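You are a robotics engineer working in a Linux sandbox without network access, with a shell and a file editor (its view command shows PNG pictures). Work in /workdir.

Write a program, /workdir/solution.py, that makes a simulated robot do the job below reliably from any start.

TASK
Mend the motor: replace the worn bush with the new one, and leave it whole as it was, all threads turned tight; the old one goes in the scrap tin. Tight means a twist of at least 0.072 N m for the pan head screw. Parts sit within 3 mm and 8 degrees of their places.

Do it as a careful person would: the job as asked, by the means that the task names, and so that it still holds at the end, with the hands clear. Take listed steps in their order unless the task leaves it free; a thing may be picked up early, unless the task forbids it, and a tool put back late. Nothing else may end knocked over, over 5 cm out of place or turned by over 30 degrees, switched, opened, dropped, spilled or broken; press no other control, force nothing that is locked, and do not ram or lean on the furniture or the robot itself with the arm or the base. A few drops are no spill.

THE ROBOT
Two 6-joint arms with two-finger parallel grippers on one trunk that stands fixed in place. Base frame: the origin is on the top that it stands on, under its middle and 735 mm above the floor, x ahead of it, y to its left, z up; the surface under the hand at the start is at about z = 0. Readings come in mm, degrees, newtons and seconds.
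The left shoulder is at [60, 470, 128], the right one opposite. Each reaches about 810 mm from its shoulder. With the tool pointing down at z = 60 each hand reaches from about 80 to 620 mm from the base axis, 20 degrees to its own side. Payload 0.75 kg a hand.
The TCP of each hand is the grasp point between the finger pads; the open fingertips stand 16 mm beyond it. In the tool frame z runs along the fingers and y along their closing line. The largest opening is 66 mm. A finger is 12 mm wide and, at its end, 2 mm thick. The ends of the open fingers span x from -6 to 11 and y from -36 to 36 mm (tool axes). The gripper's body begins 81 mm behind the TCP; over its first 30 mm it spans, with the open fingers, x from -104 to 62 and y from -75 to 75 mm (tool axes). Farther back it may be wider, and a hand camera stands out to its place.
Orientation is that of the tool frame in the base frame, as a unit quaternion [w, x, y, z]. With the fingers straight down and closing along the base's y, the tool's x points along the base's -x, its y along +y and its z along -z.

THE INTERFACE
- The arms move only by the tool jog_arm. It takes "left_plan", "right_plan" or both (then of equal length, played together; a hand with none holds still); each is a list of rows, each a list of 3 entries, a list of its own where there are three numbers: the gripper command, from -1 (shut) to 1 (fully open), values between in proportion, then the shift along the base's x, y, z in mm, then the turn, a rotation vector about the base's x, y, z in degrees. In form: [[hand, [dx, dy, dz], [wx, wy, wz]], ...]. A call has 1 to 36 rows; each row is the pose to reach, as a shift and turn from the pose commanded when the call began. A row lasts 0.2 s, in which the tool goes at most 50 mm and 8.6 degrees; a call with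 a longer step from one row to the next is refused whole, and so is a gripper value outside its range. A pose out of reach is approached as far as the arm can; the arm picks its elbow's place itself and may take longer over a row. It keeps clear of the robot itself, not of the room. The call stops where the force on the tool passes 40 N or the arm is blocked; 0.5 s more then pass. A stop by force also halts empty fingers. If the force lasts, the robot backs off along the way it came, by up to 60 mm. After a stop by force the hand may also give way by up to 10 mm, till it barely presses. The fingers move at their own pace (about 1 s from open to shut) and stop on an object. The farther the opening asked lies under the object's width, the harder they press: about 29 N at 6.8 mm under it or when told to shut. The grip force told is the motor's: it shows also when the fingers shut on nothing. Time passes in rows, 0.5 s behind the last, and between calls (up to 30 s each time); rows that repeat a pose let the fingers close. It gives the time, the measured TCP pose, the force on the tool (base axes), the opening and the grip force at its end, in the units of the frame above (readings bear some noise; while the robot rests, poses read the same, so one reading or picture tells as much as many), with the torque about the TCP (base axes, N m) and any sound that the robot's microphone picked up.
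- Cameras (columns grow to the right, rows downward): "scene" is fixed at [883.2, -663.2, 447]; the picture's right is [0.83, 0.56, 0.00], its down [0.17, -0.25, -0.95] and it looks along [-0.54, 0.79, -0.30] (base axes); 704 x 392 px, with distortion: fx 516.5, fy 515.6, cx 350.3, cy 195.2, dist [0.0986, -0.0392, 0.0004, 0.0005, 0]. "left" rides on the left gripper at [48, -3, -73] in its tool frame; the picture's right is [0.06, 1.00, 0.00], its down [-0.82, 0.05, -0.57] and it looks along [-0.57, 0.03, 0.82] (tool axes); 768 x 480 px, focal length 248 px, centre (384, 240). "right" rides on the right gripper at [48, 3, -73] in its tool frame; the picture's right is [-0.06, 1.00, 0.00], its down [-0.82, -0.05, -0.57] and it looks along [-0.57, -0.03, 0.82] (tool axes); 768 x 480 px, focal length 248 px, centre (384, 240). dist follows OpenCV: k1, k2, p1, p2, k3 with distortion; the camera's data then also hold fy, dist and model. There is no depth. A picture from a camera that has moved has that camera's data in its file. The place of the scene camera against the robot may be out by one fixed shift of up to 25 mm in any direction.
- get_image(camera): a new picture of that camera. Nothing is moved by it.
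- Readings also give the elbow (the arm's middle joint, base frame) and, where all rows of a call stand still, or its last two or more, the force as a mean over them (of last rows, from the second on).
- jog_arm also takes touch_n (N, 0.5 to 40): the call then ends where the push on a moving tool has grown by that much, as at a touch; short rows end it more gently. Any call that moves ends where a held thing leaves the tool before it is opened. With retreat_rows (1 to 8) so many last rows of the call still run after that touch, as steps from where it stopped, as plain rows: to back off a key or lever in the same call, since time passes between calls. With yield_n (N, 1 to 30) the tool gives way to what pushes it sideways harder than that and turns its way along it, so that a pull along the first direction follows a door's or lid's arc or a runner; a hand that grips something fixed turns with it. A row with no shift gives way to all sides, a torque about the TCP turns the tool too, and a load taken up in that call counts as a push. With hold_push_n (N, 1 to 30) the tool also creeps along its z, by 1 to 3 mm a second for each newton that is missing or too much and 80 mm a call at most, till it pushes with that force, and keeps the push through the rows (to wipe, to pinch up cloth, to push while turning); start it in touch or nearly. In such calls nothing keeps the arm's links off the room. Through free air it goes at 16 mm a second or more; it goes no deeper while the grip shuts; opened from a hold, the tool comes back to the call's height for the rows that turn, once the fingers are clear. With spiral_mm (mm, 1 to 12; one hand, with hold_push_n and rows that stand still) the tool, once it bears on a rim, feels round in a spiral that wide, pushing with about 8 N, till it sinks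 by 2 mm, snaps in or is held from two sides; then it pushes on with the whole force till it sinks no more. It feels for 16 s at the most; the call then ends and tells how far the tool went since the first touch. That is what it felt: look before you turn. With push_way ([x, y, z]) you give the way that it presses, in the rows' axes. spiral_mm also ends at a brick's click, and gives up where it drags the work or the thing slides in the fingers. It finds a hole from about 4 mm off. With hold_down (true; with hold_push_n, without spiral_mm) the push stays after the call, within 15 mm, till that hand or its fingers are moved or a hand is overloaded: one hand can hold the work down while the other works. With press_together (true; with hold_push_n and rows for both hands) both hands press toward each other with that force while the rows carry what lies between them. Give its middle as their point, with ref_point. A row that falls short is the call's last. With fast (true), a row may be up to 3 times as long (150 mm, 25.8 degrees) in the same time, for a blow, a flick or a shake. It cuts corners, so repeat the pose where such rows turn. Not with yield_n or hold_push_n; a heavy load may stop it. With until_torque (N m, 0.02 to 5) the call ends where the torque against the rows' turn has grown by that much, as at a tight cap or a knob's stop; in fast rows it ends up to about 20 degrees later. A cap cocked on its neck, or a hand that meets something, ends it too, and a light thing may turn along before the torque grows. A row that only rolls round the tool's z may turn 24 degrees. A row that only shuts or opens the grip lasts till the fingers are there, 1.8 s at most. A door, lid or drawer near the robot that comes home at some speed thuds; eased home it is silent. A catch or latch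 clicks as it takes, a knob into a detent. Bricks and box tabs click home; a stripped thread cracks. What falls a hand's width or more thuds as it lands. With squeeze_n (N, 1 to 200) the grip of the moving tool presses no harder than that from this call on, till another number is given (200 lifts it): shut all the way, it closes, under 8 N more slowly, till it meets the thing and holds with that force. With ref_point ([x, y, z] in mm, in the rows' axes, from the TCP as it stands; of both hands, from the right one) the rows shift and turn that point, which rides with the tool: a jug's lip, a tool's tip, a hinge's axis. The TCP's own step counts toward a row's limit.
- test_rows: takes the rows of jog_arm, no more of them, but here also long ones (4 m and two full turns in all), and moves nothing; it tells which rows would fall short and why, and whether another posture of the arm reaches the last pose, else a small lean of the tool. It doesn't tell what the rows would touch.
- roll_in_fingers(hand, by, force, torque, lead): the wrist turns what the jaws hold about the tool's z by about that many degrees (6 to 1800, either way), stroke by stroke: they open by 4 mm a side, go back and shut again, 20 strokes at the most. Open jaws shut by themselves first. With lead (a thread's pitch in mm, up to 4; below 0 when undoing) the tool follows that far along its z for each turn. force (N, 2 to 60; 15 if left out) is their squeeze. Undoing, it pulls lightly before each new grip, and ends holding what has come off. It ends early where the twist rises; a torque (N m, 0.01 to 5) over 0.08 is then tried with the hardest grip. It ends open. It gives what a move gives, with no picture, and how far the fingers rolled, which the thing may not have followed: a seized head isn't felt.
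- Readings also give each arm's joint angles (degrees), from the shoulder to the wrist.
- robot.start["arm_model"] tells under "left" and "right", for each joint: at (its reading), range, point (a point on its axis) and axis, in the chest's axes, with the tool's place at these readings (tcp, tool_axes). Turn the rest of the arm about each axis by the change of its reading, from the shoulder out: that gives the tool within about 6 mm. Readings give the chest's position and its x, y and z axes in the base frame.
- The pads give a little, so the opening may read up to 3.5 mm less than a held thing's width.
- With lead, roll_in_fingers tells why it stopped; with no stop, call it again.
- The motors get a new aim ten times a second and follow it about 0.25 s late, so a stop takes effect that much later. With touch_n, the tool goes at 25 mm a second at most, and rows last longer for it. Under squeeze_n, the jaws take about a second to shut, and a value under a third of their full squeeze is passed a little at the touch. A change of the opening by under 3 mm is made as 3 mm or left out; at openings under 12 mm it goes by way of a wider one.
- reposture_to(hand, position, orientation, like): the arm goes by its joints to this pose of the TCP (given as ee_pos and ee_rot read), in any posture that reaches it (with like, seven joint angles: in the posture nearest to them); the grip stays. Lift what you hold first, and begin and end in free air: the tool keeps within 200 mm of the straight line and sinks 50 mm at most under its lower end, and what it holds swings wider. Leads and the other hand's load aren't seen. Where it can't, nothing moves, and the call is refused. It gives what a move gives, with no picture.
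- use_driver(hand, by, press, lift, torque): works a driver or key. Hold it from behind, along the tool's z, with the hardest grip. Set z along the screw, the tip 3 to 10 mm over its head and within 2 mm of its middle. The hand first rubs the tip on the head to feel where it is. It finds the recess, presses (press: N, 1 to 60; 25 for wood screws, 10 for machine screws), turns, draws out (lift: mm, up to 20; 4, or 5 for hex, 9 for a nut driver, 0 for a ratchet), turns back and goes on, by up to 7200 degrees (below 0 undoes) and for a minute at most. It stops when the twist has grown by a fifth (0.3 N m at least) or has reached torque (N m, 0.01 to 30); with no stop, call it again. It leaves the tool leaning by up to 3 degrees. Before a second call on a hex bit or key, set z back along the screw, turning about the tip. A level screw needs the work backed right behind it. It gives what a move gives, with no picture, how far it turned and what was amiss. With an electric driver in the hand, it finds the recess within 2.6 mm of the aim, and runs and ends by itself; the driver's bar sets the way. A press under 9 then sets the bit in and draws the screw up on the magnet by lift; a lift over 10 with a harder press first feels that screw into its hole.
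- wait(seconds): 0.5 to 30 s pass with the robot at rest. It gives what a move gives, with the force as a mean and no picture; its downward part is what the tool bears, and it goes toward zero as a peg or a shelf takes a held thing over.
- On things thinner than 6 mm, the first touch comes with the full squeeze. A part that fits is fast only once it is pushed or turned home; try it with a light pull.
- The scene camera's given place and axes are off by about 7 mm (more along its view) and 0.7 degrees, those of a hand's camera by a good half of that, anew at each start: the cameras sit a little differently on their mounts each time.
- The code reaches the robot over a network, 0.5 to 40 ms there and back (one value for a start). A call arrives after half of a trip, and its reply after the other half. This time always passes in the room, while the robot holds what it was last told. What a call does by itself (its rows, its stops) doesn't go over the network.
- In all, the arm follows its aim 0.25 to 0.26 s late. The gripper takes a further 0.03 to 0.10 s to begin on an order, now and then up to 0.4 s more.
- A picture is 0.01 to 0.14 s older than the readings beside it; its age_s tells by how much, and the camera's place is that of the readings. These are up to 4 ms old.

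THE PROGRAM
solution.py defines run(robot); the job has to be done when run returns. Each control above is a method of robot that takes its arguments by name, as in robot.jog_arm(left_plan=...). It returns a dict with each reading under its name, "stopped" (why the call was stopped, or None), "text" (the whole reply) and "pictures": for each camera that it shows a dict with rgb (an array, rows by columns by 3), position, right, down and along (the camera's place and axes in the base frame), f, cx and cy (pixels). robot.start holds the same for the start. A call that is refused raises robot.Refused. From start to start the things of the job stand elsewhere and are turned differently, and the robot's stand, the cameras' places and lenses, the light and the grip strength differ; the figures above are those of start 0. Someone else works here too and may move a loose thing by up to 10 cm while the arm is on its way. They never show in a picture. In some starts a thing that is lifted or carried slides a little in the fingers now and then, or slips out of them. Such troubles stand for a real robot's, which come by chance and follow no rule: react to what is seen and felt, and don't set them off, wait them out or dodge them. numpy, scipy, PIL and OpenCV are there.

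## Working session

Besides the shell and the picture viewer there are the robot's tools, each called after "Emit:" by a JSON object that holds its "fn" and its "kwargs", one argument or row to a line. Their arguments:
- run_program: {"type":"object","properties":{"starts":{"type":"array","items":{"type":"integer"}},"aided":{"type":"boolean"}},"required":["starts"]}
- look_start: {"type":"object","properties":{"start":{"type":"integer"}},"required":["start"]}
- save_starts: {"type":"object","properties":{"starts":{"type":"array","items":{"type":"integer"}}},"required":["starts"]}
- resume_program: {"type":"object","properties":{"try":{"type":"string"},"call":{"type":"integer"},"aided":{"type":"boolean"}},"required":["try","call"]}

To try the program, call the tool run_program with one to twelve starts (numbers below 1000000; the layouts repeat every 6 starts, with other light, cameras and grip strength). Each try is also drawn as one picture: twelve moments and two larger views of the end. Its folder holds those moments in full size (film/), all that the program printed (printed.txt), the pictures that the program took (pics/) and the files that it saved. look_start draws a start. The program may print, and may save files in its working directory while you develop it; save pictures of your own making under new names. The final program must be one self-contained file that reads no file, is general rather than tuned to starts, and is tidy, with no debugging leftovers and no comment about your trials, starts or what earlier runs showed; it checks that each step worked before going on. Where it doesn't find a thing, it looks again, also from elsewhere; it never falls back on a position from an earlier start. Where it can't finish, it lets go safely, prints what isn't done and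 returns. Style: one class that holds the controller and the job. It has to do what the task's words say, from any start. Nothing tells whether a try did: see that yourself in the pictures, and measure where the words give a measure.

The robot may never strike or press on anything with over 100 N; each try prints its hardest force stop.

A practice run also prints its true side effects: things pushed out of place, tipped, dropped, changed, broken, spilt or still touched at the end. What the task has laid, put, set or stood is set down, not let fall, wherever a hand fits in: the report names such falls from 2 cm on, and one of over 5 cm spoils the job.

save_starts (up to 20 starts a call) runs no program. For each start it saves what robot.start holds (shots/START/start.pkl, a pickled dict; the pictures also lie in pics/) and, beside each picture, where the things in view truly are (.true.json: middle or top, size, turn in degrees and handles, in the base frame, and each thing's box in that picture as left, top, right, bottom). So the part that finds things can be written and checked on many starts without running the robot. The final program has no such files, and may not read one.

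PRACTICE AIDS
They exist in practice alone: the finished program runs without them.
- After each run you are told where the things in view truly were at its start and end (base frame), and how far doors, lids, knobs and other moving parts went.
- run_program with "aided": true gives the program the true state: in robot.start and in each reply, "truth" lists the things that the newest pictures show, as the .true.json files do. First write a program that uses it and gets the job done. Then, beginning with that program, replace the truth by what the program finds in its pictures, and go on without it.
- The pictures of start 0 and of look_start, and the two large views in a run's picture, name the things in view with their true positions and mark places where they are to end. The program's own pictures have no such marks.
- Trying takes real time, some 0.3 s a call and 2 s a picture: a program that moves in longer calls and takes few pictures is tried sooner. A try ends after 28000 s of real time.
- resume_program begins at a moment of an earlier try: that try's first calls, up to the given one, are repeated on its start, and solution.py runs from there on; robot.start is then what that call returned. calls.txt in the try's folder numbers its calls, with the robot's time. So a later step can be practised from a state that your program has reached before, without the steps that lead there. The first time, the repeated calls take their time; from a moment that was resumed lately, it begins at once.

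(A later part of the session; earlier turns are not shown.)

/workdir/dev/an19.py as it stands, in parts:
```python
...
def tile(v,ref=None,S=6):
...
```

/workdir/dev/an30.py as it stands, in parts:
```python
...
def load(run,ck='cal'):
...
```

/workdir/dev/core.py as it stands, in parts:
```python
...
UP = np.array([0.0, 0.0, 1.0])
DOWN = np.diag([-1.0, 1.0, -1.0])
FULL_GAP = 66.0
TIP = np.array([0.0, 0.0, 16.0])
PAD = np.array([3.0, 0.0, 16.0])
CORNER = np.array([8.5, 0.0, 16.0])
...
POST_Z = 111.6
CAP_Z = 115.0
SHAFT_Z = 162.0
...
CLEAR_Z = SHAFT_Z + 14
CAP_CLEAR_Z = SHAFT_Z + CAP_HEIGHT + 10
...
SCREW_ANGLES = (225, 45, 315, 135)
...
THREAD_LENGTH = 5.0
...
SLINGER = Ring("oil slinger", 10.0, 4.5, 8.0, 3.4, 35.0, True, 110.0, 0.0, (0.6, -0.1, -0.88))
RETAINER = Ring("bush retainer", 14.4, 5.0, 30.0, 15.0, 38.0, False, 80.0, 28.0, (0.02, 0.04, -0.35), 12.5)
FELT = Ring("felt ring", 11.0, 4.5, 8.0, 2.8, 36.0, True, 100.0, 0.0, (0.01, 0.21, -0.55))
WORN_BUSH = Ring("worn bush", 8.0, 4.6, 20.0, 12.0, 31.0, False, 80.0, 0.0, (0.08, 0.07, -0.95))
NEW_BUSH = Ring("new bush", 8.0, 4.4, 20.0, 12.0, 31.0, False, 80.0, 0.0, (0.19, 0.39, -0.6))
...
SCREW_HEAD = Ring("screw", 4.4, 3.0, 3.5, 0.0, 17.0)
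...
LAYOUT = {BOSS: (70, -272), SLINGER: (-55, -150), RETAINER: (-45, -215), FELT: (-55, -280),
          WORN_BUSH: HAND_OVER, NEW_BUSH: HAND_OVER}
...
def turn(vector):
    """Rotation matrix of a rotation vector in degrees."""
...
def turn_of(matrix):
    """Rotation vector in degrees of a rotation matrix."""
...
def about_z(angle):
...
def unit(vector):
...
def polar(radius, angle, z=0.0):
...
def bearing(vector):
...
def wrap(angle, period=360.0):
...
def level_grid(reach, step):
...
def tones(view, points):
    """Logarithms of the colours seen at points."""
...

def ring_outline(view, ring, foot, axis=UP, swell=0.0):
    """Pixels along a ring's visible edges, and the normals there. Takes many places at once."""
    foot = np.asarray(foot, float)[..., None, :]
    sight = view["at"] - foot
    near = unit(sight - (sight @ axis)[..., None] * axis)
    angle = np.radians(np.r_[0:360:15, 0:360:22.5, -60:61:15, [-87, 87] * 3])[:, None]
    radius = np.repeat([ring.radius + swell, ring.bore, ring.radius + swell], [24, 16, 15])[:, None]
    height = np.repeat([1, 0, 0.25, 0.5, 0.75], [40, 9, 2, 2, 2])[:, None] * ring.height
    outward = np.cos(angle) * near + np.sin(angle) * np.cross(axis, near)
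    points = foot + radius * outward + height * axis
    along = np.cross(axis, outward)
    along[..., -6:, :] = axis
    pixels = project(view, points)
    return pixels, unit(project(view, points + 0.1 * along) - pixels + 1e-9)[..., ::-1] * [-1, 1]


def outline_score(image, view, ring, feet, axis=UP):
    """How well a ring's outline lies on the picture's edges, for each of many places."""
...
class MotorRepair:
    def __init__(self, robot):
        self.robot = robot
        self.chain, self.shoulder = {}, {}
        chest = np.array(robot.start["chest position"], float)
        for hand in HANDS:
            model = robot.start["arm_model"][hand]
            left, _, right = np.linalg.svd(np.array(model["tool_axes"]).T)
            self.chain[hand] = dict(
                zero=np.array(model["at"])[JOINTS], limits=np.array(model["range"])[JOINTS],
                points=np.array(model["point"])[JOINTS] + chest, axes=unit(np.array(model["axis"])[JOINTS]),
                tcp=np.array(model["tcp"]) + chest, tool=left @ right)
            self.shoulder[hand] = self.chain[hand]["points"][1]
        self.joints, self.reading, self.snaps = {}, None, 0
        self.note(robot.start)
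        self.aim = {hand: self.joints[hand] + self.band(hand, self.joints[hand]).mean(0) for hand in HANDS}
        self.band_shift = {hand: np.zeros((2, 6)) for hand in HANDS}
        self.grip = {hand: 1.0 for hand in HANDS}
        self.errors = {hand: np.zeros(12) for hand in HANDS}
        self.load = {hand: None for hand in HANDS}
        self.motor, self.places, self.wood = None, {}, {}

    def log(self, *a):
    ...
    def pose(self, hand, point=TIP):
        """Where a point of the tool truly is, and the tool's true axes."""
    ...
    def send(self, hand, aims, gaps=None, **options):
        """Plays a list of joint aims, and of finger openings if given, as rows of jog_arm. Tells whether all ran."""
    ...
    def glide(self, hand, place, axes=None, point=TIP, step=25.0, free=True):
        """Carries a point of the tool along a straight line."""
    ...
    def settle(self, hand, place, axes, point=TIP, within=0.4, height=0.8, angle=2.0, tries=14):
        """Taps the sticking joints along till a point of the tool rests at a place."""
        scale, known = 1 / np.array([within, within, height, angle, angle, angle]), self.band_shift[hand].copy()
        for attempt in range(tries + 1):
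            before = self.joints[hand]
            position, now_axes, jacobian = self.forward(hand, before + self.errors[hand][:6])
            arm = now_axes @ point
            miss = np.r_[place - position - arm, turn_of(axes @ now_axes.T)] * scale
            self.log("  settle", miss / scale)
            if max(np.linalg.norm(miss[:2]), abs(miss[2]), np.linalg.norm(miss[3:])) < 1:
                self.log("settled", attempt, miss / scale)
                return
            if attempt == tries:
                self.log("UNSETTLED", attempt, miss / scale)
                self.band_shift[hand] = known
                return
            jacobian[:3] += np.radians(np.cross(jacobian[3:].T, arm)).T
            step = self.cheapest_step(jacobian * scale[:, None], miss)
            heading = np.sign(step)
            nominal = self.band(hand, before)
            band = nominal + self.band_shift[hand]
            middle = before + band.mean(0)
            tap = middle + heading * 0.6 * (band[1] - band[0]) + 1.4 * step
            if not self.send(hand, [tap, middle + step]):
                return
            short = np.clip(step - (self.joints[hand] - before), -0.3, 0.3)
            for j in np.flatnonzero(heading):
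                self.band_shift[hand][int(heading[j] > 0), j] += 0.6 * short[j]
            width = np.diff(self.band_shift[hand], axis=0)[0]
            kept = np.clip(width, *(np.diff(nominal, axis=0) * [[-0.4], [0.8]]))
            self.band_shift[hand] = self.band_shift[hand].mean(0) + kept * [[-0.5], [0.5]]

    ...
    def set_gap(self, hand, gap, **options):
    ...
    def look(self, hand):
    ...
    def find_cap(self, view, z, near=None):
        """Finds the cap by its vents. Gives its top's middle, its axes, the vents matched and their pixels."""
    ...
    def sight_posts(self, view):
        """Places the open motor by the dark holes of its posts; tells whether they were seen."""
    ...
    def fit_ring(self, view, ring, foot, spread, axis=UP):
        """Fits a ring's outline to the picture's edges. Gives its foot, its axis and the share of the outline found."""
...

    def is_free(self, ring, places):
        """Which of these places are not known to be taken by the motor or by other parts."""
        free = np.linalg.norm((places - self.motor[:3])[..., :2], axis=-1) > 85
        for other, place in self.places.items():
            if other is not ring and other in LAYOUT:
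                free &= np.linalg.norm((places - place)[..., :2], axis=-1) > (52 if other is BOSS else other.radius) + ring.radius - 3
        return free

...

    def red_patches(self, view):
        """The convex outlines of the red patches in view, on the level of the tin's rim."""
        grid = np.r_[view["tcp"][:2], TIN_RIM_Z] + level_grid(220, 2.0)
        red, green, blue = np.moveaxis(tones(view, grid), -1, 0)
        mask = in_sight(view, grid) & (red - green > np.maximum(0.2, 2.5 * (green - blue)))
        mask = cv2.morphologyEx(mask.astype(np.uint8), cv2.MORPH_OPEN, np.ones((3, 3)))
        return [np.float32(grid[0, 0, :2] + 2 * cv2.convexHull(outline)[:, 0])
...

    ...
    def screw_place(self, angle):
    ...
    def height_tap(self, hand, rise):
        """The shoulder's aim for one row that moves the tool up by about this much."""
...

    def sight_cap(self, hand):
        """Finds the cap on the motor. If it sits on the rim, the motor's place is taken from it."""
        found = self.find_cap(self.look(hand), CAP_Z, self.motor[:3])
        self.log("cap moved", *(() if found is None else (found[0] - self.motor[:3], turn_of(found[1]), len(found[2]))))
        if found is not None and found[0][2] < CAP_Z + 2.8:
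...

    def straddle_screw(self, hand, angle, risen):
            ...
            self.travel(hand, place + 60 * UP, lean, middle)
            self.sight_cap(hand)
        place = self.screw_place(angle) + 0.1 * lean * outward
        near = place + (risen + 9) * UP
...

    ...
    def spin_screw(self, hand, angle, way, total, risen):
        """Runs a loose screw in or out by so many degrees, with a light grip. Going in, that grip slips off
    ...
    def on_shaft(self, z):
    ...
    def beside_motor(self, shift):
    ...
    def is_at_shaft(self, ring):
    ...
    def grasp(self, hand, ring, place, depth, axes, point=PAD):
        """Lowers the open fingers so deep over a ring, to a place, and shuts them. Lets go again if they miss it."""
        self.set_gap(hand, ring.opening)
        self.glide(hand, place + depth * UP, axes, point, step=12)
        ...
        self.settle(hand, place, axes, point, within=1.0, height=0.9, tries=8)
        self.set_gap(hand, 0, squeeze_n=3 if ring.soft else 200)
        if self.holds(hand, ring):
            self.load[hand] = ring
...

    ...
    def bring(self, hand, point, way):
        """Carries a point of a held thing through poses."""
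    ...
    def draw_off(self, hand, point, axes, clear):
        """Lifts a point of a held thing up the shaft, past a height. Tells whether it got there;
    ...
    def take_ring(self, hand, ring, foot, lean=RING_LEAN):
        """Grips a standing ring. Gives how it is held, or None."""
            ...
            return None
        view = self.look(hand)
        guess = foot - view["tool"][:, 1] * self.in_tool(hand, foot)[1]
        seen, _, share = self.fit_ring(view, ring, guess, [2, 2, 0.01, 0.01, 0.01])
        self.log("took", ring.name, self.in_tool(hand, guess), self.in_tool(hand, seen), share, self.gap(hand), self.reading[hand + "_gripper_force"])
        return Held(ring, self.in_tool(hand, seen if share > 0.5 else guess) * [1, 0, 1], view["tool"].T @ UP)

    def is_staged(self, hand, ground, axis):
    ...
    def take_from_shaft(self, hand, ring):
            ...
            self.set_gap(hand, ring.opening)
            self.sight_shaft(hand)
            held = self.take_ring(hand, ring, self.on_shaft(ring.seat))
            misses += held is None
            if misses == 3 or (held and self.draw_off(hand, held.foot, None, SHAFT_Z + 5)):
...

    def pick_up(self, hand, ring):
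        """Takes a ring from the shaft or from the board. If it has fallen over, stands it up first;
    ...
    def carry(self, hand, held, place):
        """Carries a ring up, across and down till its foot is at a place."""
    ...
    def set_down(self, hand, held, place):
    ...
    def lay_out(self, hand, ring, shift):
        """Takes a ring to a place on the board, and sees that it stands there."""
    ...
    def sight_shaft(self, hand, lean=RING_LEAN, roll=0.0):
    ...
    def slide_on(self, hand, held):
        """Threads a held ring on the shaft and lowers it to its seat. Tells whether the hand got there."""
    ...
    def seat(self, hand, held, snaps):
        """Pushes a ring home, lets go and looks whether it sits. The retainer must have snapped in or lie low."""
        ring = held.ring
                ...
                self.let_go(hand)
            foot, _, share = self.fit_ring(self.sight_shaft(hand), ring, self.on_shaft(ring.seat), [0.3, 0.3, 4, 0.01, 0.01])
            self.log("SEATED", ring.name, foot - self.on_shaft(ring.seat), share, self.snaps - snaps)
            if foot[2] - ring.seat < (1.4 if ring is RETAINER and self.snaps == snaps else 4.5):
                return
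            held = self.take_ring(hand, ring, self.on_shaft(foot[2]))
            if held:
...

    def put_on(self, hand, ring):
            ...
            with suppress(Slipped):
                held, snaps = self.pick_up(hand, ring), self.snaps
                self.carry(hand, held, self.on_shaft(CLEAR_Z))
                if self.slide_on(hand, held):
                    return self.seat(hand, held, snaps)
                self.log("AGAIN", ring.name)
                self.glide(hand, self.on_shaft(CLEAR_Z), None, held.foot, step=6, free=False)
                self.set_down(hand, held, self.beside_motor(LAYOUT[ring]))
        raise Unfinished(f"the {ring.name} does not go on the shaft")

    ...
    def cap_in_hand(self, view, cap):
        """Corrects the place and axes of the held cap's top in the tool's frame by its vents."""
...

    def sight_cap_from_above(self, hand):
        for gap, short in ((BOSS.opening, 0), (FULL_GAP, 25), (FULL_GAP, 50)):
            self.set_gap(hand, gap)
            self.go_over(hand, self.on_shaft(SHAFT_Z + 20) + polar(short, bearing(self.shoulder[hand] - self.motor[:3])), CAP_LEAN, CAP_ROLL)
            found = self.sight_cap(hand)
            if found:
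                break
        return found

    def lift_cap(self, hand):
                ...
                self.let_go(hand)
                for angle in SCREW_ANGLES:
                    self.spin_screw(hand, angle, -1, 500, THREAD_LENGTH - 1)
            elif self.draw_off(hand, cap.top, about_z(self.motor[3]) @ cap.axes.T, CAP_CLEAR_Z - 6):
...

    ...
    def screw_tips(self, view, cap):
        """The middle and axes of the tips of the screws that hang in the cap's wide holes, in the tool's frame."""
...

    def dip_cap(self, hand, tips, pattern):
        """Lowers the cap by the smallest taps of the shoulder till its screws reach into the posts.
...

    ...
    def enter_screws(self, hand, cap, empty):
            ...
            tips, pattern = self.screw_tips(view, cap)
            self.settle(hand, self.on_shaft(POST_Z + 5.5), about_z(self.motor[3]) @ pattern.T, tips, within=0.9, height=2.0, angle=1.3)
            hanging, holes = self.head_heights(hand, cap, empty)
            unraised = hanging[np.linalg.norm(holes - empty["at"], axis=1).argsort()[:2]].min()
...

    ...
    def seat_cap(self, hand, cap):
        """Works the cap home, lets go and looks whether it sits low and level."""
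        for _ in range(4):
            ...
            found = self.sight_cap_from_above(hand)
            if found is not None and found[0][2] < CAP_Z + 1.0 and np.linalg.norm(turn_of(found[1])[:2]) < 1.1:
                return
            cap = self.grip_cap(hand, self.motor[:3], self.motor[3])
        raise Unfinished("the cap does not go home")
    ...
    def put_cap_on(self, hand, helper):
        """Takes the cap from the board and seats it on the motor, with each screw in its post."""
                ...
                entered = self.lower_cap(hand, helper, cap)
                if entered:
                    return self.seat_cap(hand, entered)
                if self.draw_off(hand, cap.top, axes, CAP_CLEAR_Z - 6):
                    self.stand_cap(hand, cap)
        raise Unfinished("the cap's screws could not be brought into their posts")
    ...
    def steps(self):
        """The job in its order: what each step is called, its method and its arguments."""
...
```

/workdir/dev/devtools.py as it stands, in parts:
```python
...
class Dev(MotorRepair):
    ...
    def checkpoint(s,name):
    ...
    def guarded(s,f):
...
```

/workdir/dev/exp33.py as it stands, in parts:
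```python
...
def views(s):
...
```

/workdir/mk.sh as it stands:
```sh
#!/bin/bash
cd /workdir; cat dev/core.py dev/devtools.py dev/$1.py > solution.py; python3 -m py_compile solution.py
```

```bash
cd /workdir && cat > dev/an44.py <<'E'
import sys,glob,time; sys.path.insert(0,'dev')
from an34 import *
RINGS={'slinger':SLINGER,'retainer':RETAINER,'felt':FELT,'worn':WORN_BUSH,'new':NEW_BUSH}
out=[]
for d in sorted(glob.glob('runs/064_*')):
    run=d[5:]; V=pickle.load(open(d+'/views.pkl','rb'))
    for v in V:
        t=v['tcp']+v['tool']@TIP
        if v['hand']=='right' and v['motor'] is not None and np.linalg.norm(t[:2]-v['motor'][:2])<8 and t[2]>172 and 30<v['gap']<40:
            T={k:x for x in v['truth'] if 'centre' in x for k in RINGS if k in x['name'] and np.linalg.norm(np.array(x['centre'][:2])-[430,-50])<15}
            out.append((run,v,T))
pickle.dump(out,open('/tmp/shaft.pkl','wb')); print(len(out))
E
python3 dev/an44.py; cat > dev/an45.py <<'E'
import sys,glob,time; sys.path.insert(0,'dev')
from an34 import *
RINGS={'slinger':SLINGER,'retainer':RETAINER,'felt':FELT,'worn':WORN_BUSH,'new':NEW_BUSH}
m,_=an30.load('064_start120','cal'); m.log=lambda *a:None
res={k:[] for k in RINGS}
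for run,v,T in pickle.load(open('/tmp/shaft.pkl','rb')):
    v=dict(v,rgb=v['rgb'].astype(np.float32)); m.motor=v['motor'].copy(); m.sight_posts(v)
    k=[k for k in ('slinger','retainer','felt','worn','new') if k in T]
    if not k: continue
    k=k[0]; ring=RINGS[k]; image=cv2.GaussianBlur(v['rgb'],(0,0),1.0)
    zs=np.arange(ring.seat-2,SHAFT_Z-1); best=[]
    for axis in (UP,*unit(polar(0.4,np.arange(0,360,45),1))):
        lead=max(ring.lead,ring.height/2)
        feet=(np.c_[np.tile(m.motor[:2],(len(zs),1)),zs+lead]-lead*axis)[:,None]+np.r_[[[0,0,0]],polar(1,[0,90,180,270])]
        best.append(outline_score(image,v,ring,feet.reshape(-1,3),axis).reshape(len(zs),-1).max(1))
    best=np.array(best); lo=zs<ring.seat+7
    res[k].append((best[0,lo].max(),best[:,~lo].max(),zs[~lo][best[:,~lo].max(0).argmax()]))
    if T[k]['centre'][2]>130: print(run,v['id'],k,T[k]['centre'],res[k][-1])
for k in res:
    r=np.array(res[k]); print(k,len(r),'seat',np.sort(r[:,0])[[0,1,2,3,4,len(r)//2,-1]],'high',np.sort(r[:,1])[[0,len(r)//2,-5,-4,-3,-2,-1]],'diff',np.sort(r[:,1]-r[:,0])[-5:])
E
python3 dev/an45.py
```

```text
100
064_start129 63 slinger [428.0, -51.0, 162.0] (np.float32(0.19229808), np.float32(0.6091291), np.float64(156.0))
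064_start129 64 slinger [428.0, -51.0, 162.0] (np.float32(0.18179461), np.float32(0.63164765), np.float64(156.0))
064_start129 65 slinger [428.0, -51.0, 162.0] (np.float32(0.17846392), np.float32(0.6339799), np.float64(156.0))
slinger 26 seat [0.18 0.18 0.19 0.45 0.46 0.49 0.53] high [0.31 0.35 0.38 0.38 0.61 0.63 0.63] diff [-0.1  -0.1   0.42  0.45  0.46]
retainer 26 seat [0.33 0.33 0.34 0.34 0.34 0.41 0.45] high [0.23 0.27 0.3  0.31 0.31 0.31 0.32] diff [-0.1  -0.09 -0.09 -0.08 -0.07]
felt 23 seat [0.46 0.47 0.48 0.48 0.48 0.5  0.53] high [0.29 0.34 0.38 0.39 0.39 0.4  0.4 ] diff [-0.12 -0.12 -0.12 -0.12 -0.1 ]
worn 14 seat [0.13 0.14 0.35 0.37 0.37 0.39 0.42] high [0.31 0.38 0.38 0.38 0.39 0.4  0.4 ] diff [-0.01 -0.01 -0.    0.17  0.25]
new 11 seat [0.29 0.31 0.31 0.34 0.34 0.35 0.39] high [0.26 0.32 0.32 0.33 0.34 0.34 0.35] diff [-0.01 -0.01 -0.   -0.   -0.  ]
```

```bash
cd /workdir && cat > /tmp/ed.py <<'E'
import re
p='dev/core.py'; s=open(p).read()
def rep(a,b,n=1):
    global s
    assert s.count(a)==n,(s.count(a),a); s=s.replace(a,b)
# 1 grip
rep('''        """Lowers the open fingers so deep over a ring, to a place, and shuts them. Lets go again if they miss it."""''',
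'''        """Lowers the open fingers so deep over a ring, to a place, and shuts them. Lets go again if they miss it.
        A hard grip closes no farther than its full force needs, so it can't seize the shaft in the ring's stead."""''')
rep('''        self.set_gap(hand, 0, squeeze_n=3 if ring.soft else 200)
''','''        closed = 0 if ring.soft or ring is SCREW_HEAD else 2 * ring.radius - FULL_SQUEEZE
        self.set_gap(hand, closed, squeeze_n=3 if ring.soft else 200)
''')
rep('FULL_GAP = 66.0\n','FULL_GAP = 66.0\nFULL_SQUEEZE = 6.8\n')
# 2 height on shaft
rep('''    def is_free(self, ring, places):''','''    def height_on_shaft(self, view, ring):
        """The height of a ring's foot on the shaft: its seat, unless it is seen to have stuck higher up."""
        image, best = cv2.GaussianBlur(view["rgb"], (0, 0), 1.0), (0.47, ring.seat)
        feet = self.on_shaft(ring.seat + 7) + np.arange(SHAFT_Z - ring.seat - 7)[:, None] * UP
        for axis in (UP, *unit(polar(0.4, np.arange(0, 360, 45), 1))):
            for aside in (0 * UP, *polar(1, np.arange(0, 360, 90))):
                score = outline_score(image, view, ring, feet + aside + max(ring.lead, ring.height / 2) * (UP - axis), axis)
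                best = max(best, (score.max(), feet[score.argmax(), 2]))
        self.log("on shaft" if best[1] > ring.seat else "  on shaft", ring.name, *best)
        return best[1]

    def is_free(self, ring, places):''')
rep('''            self.sight_shaft(hand)
            held = self.take_ring(hand, ring, self.on_shaft(ring.seat))
''','''            height = self.height_on_shaft(self.sight_shaft(hand), ring)
            held = self.take_ring(hand, ring, self.on_shaft(ring.seat if misses == 2 else height))
''')
rep('''        """Pushes a ring home, lets go and looks whether it sits. The retainer must have snapped in or lie low."""''',
'''        """Pushes a ring home, lets go and looks whether it sits; the retainer must have snapped in or lie low.
        Tells whether it sits, or has stuck on the way."""''')
rep('''            foot, _, share = self.fit_ring(self.sight_shaft(hand), ring, self.on_shaft(ring.seat), [0.3, 0.3, 4, 0.01, 0.01])
''','''            view = self.sight_shaft(hand)
            if self.height_on_shaft(view, ring) > ring.seat:
                return False
            foot, _, share = self.fit_ring(view, ring, self.on_shaft(ring.seat), [0.3, 0.3, 4, 0.01, 0.01])
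''')
rep('''self.snaps == snaps else 4.5):
                return
''','''self.snaps == snaps else 4.5):
                return True
''')
rep('''                held, snaps = self.pick_up(hand, ring), self.snaps
                self.carry(hand, held, self.on_shaft(CLEAR_Z))
                if self.slide_on(hand, held):
                    return self.seat(hand, held, snaps)
                self.log("AGAIN", ring.name)
                self.glide(hand, self.on_shaft(CLEAR_Z), None, held.foot, step=6, free=False)
                self.set_down(hand, held, self.beside_motor(LAYOUT[ring]))
''','''                if self.is_at_shaft(ring):
                    self.lay_out(hand, ring, LAYOUT[ring])
                held, snaps = self.pick_up(hand, ring), self.snaps
                self.carry(hand, held, self.on_shaft(CLEAR_Z))
                if not self.slide_on(hand, held):
                    self.log("AGAIN", ring.name)
                    self.glide(hand, self.on_shaft(CLEAR_Z), None, held.foot, step=6, free=False)
                    self.set_down(hand, held, self.beside_motor(LAYOUT[ring]))
                elif self.seat(hand, held, snaps):
                    return
''')
# 3 settle
rep('''        """Taps the sticking joints along till a point of the tool rests at a place."""''','''        """Taps the sticking joints along till a point of the tool rests at a place. Tells whether it does."""''')
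rep('''                self.log("settled", attempt, miss / scale)
                return
''','''                self.log("settled", attempt, miss / scale)
                return True
''')
rep('''                self.band_shift[hand] = known
                return
''','''                self.band_shift[hand] = known
                return False
''')
rep('''            if not self.send(hand, [tap, middle + step]):
                return
''','''            if not self.send(hand, [tap, middle + step]):
                return False
''')
rep('''    def dip_cap(self, hand, tips, pattern):''','''    def hover_cap(self, hand, tips, pattern):
        """Settles the screws' tips just over the posts, slanted against the tilt that dipping them will bring.
        Taps can't undo a wrong slant, so after too many the cap is brought down anew."""
        place = self.on_shaft(POST_Z + 5.5)
        axes = turn(0.9 * unit(np.cross(place - self.shoulder[hand], UP))) @ about_z(self.motor[3]) @ pattern.T
        for attempt in range(4):
            if attempt:
                self.glide(hand, place + 14 * UP, axes, tips, step=5, free=False)
                self.glide(hand, place + 2 * UP, axes, tips, step=3, free=False)
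            if self.settle(hand, place, axes, tips, within=0.9, height=2.0, angle=1.2, tries=8):
                return

    def dip_cap(self, hand, tips, pattern):''')
rep('''            self.settle(hand, self.on_shaft(POST_Z + 5.5), about_z(self.motor[3]) @ pattern.T, tips, within=0.9, height=2.0, angle=1.3)
''','''            self.hover_cap(hand, tips, pattern)
''')
# 5 standing screws
rep('''    def red_patches(self, view):''','''    def head_patches(self, view, level):
        """What is seen round each post's axis on a level, and how like a round head each of these patches is."""
        grid = level_grid(8, 0.25)
        disc = np.clip(np.linalg.norm(grid[5:-5, 5:-5], axis=-1) - SCREW_HEAD.radius, -1, 1).astype(np.float32)
        patches = [cv2.GaussianBlur(tones(view, self.screw_place(angle) + (level - CAP_Z) * UP + grid).mean(2), (0, 0), 3)
                   for angle in SCREW_ANGLES]
        return patches, np.array([likeness(patch, disc) for patch in patches])

    def standing_screws(self, view):
        """The angles of the loose screws that stand in their posts, as all did when first seen from above."""
        patches, roundness = self.head_patches(view, CAP_Z + THREAD_LENGTH + 3)
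        self.loose_heads = self.loose_heads or [patch[5:-5, 5:-5] for patch in patches]
        scores = (roundness + list(map(likeness, patches, self.loose_heads))) / 2
        self.log("standing", scores)
        return [angle for angle, score in zip(SCREW_ANGLES, scores) if score > 0.75]

    def red_patches(self, view):''')
rep('''def ring_outline(''','''def likeness(patch, template):
    return cv2.matchTemplate(patch, template, cv2.TM_CCOEFF_NORMED).max()


def ring_outline(''')
rep("self.motor, self.places, self.wood = None, {}, {}","self.motor, self.places, self.wood, self.loose_heads = None, {}, {}, None")
rep('''    def sight_cap(self, hand):
        """Finds the cap on the motor. If it sits on the rim, the motor's place is taken from it."""
        found = self.find_cap(self.look(hand), CAP_Z, self.motor[:3])
''','''    def sight_cap(self, view):
        """Finds the cap on the motor. If it sits on the rim, the motor's place is taken from it."""
        found = self.find_cap(view, CAP_Z, self.motor[:3])
''')
rep('''            self.sight_cap(hand)
''','''            self.sight_cap(self.look(hand))
''',2)
rep('''    def sight_cap_from_above(self, hand):
''','''    def sight_cap_from_above(self, hand):
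        """The middle and axes of the cap's top and the angles of its standing screws, or None if it isn't on the motor."""
''')
rep('''            found = self.sight_cap(hand)
            if found:
                break
        return found
''','''            view = self.look(hand)
            found = self.sight_cap(view)
            if found:
                return *found[:2], self.standing_screws(view)
        return None
''')
rep('''                for angle in SCREW_ANGLES:
                    self.spin_screw(hand, angle, -1, 500, THREAD_LENGTH - 1)''','''                for angle in found[2]:
                    self.spin_screw(hand, angle, -1, 500, THREAD_LENGTH - 1)''')
rep('''        """Works the cap home, lets go and looks whether it sits low and level."""''','''        """Works the cap home, lets go and looks whether it sits low and level. Tells whether its screws all stand."""''')
rep('''            if found is not None and found[0][2] < CAP_Z + 1.0 and np.linalg.norm(turn_of(found[1])[:2]) < 1.1:
                return
''','''            if found and len(found[2]) < len(SCREW_ANGLES):
                return False
            if found and found[0][2] < CAP_Z + 1.0 and np.linalg.norm(turn_of(found[1])[:2]) < 1.1:
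                return True
''')
rep('''                if entered:
                    return self.seat_cap(hand, entered)
                if self.draw_off(hand, cap.top, axes, CAP_CLEAR_Z - 6):
''','''                if entered and self.seat_cap(hand, entered):
                    return
                if not entered and self.draw_off(hand, cap.top, axes, CAP_CLEAR_Z - 6):
''')
open(p,'w').write(s)
E
python3 /tmp/ed.py && python3 -m py_compile dev/core.py && cat > dev/an46.py <<'E'
import sys,glob,time; sys.path.insert(0,'dev')
from an34 import *
RINGS={'slinger':SLINGER,'retainer':RETAINER,'felt':FELT,'worn':WORN_BUSH,'new':NEW_BUSH}
m,_=an30.load('064_start120','cal'); m.log=lambda *a:None
for run,v,T in pickle.load(open('/tmp/shaft.pkl','rb')):
    v=dict(v,rgb=v['rgb'].astype(np.float32)); m.motor=v['motor'].copy(); m.sight_posts(v)
    k=[k for k in ('slinger','retainer','felt','worn','new') if k in T]
    if not k: continue
    t=time.time(); h=m.height_on_shaft(v,RINGS[k[0]])
    if h>RINGS[k[0]].seat: print(run,v['id'],k[0],h,time.time()-t)
last=None
for run,v in pickle.load(open('/tmp/above.pkl','rb')):
    v=dict(v,rgb=v['rgb'].astype(np.float32)); m.motor=v['motor'].copy()
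    if run!=last: m.loose_heads=None
    last=run; m.sight_cap(v); st=m.standing_screws(v)
    if len(st)<4: print(run,v['id'],st)
E
python3 dev/an46.py
```

```text
064_start129 63 slinger 156.0 0.046094655990600586
064_start129 64 slinger 156.0 0.04998326301574707
064_start129 65 slinger 156.0 0.04439830780029297
057_start105 29 []
059_start115 26 []
059_start115 74 [225, 315, 135]
064_start130 75 [45, 315, 135]
064_start130 77 [45, 315, 135]
```

```bash
cd /workdir && cat > dev/exp37.py <<'E'
def heads(s):
    T=[t for t in s.robot.truth or [] if 'centre' in t]
    cap=[t for t in T if 'end cap' in t['name']]; H=[t for t in T if 'head' in t['name']]
    out=[]
    for a in SCREW_ANGLES:
        h=[t for t in H if abs(wrap(bearing(np.array(t['centre'])-[430,-50,0])-a))<30]
        out.append((h[0]['centre'][2],h[0]['tilt']) if h else None)
    return [(t['centre'],t['tilt']) for t in cap],out
def T(s,*n):
    return [(t['name'][-8:],t['centre'],t['tilt']) for t in s.robot.truth or [] if any(k in t['name'] for k in n) and 'centre' in t]
class D2(Dev):
    first=True
    def head_heights(s,hand,cap,empty):
        h=super().head_heights(hand,cap,empty); s.log('TRUE',heads(s)); return h
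    def enter_screws(s,hand,cap,empty):
        if not s.first: return super().enter_screws(hand,cap,empty)
        s.first=False; rng=np.random.default_rng(int(s.motor[0]*100))
        for k in range(12):
            view=s.look(hand); cap=s.cap_in_hand(view,cap); tips,pattern=s.screw_tips(view,cap)
            off=polar(0 if k<6 else 1.8+0.2*(k-6),rng.uniform(0,360)); tips=tips+pattern@off
            s.hover_cap(hand,tips,pattern)
            hanging,holes=s.head_heights(hand,cap,empty)
            unraised=hanging[np.linalg.norm(holes-empty['at'],axis=1).argsort()[:2]].min()
            s.dip_cap(hand,tips,pattern)
            heights,holes=s.head_heights(hand,cap,empty); tr=heads(s)[1]
            seats=holes[:,2]+heights-unraised; entered=np.maximum(holes[:,2],CAP_Z+THREAD_LENGTH)
            v=s.look(hand); tr=[a or b for a,b in zip(tr,heads(s)[1])]
            s.views[-1].update(dip=k,holes=holes,entered=entered,excess=seats-entered,tr=tr,off=off,hanging=hanging,heights=heights,cap=s.pose(hand,cap.top)[0],capaxes=s.pose(hand)[1]@cap.axes)
            s.log('DIP',k,off[:2],'excess',seats-entered,'round',s.head_patches(v,entered.mean()+3)[1],tr,T(s,'customer'))
            if k>=8 and any(t and t[1]>12 for t in tr) or any(t and t[1]>45 for t in tr): s.log('FORCED'); return cap
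            s.send(hand,[np.r_[s.aim[hand][0],s.height_tap(hand,7),s.aim[hand][2:]]])
        return None
def go(s):
    st=s.steps()
    for k in range(6): st[k][1](*st[k][2:])
    s.checkpoint('capoff')
    s.put_cap_on('right','left'); s.checkpoint('capon'); s.log('TRUTH',T(s,'head','cap','customer'))
def run(robot):
    s=D2(robot); s.guarded(lambda: go(s))
E
./mk.sh exp37
```

```text
(no output)
```

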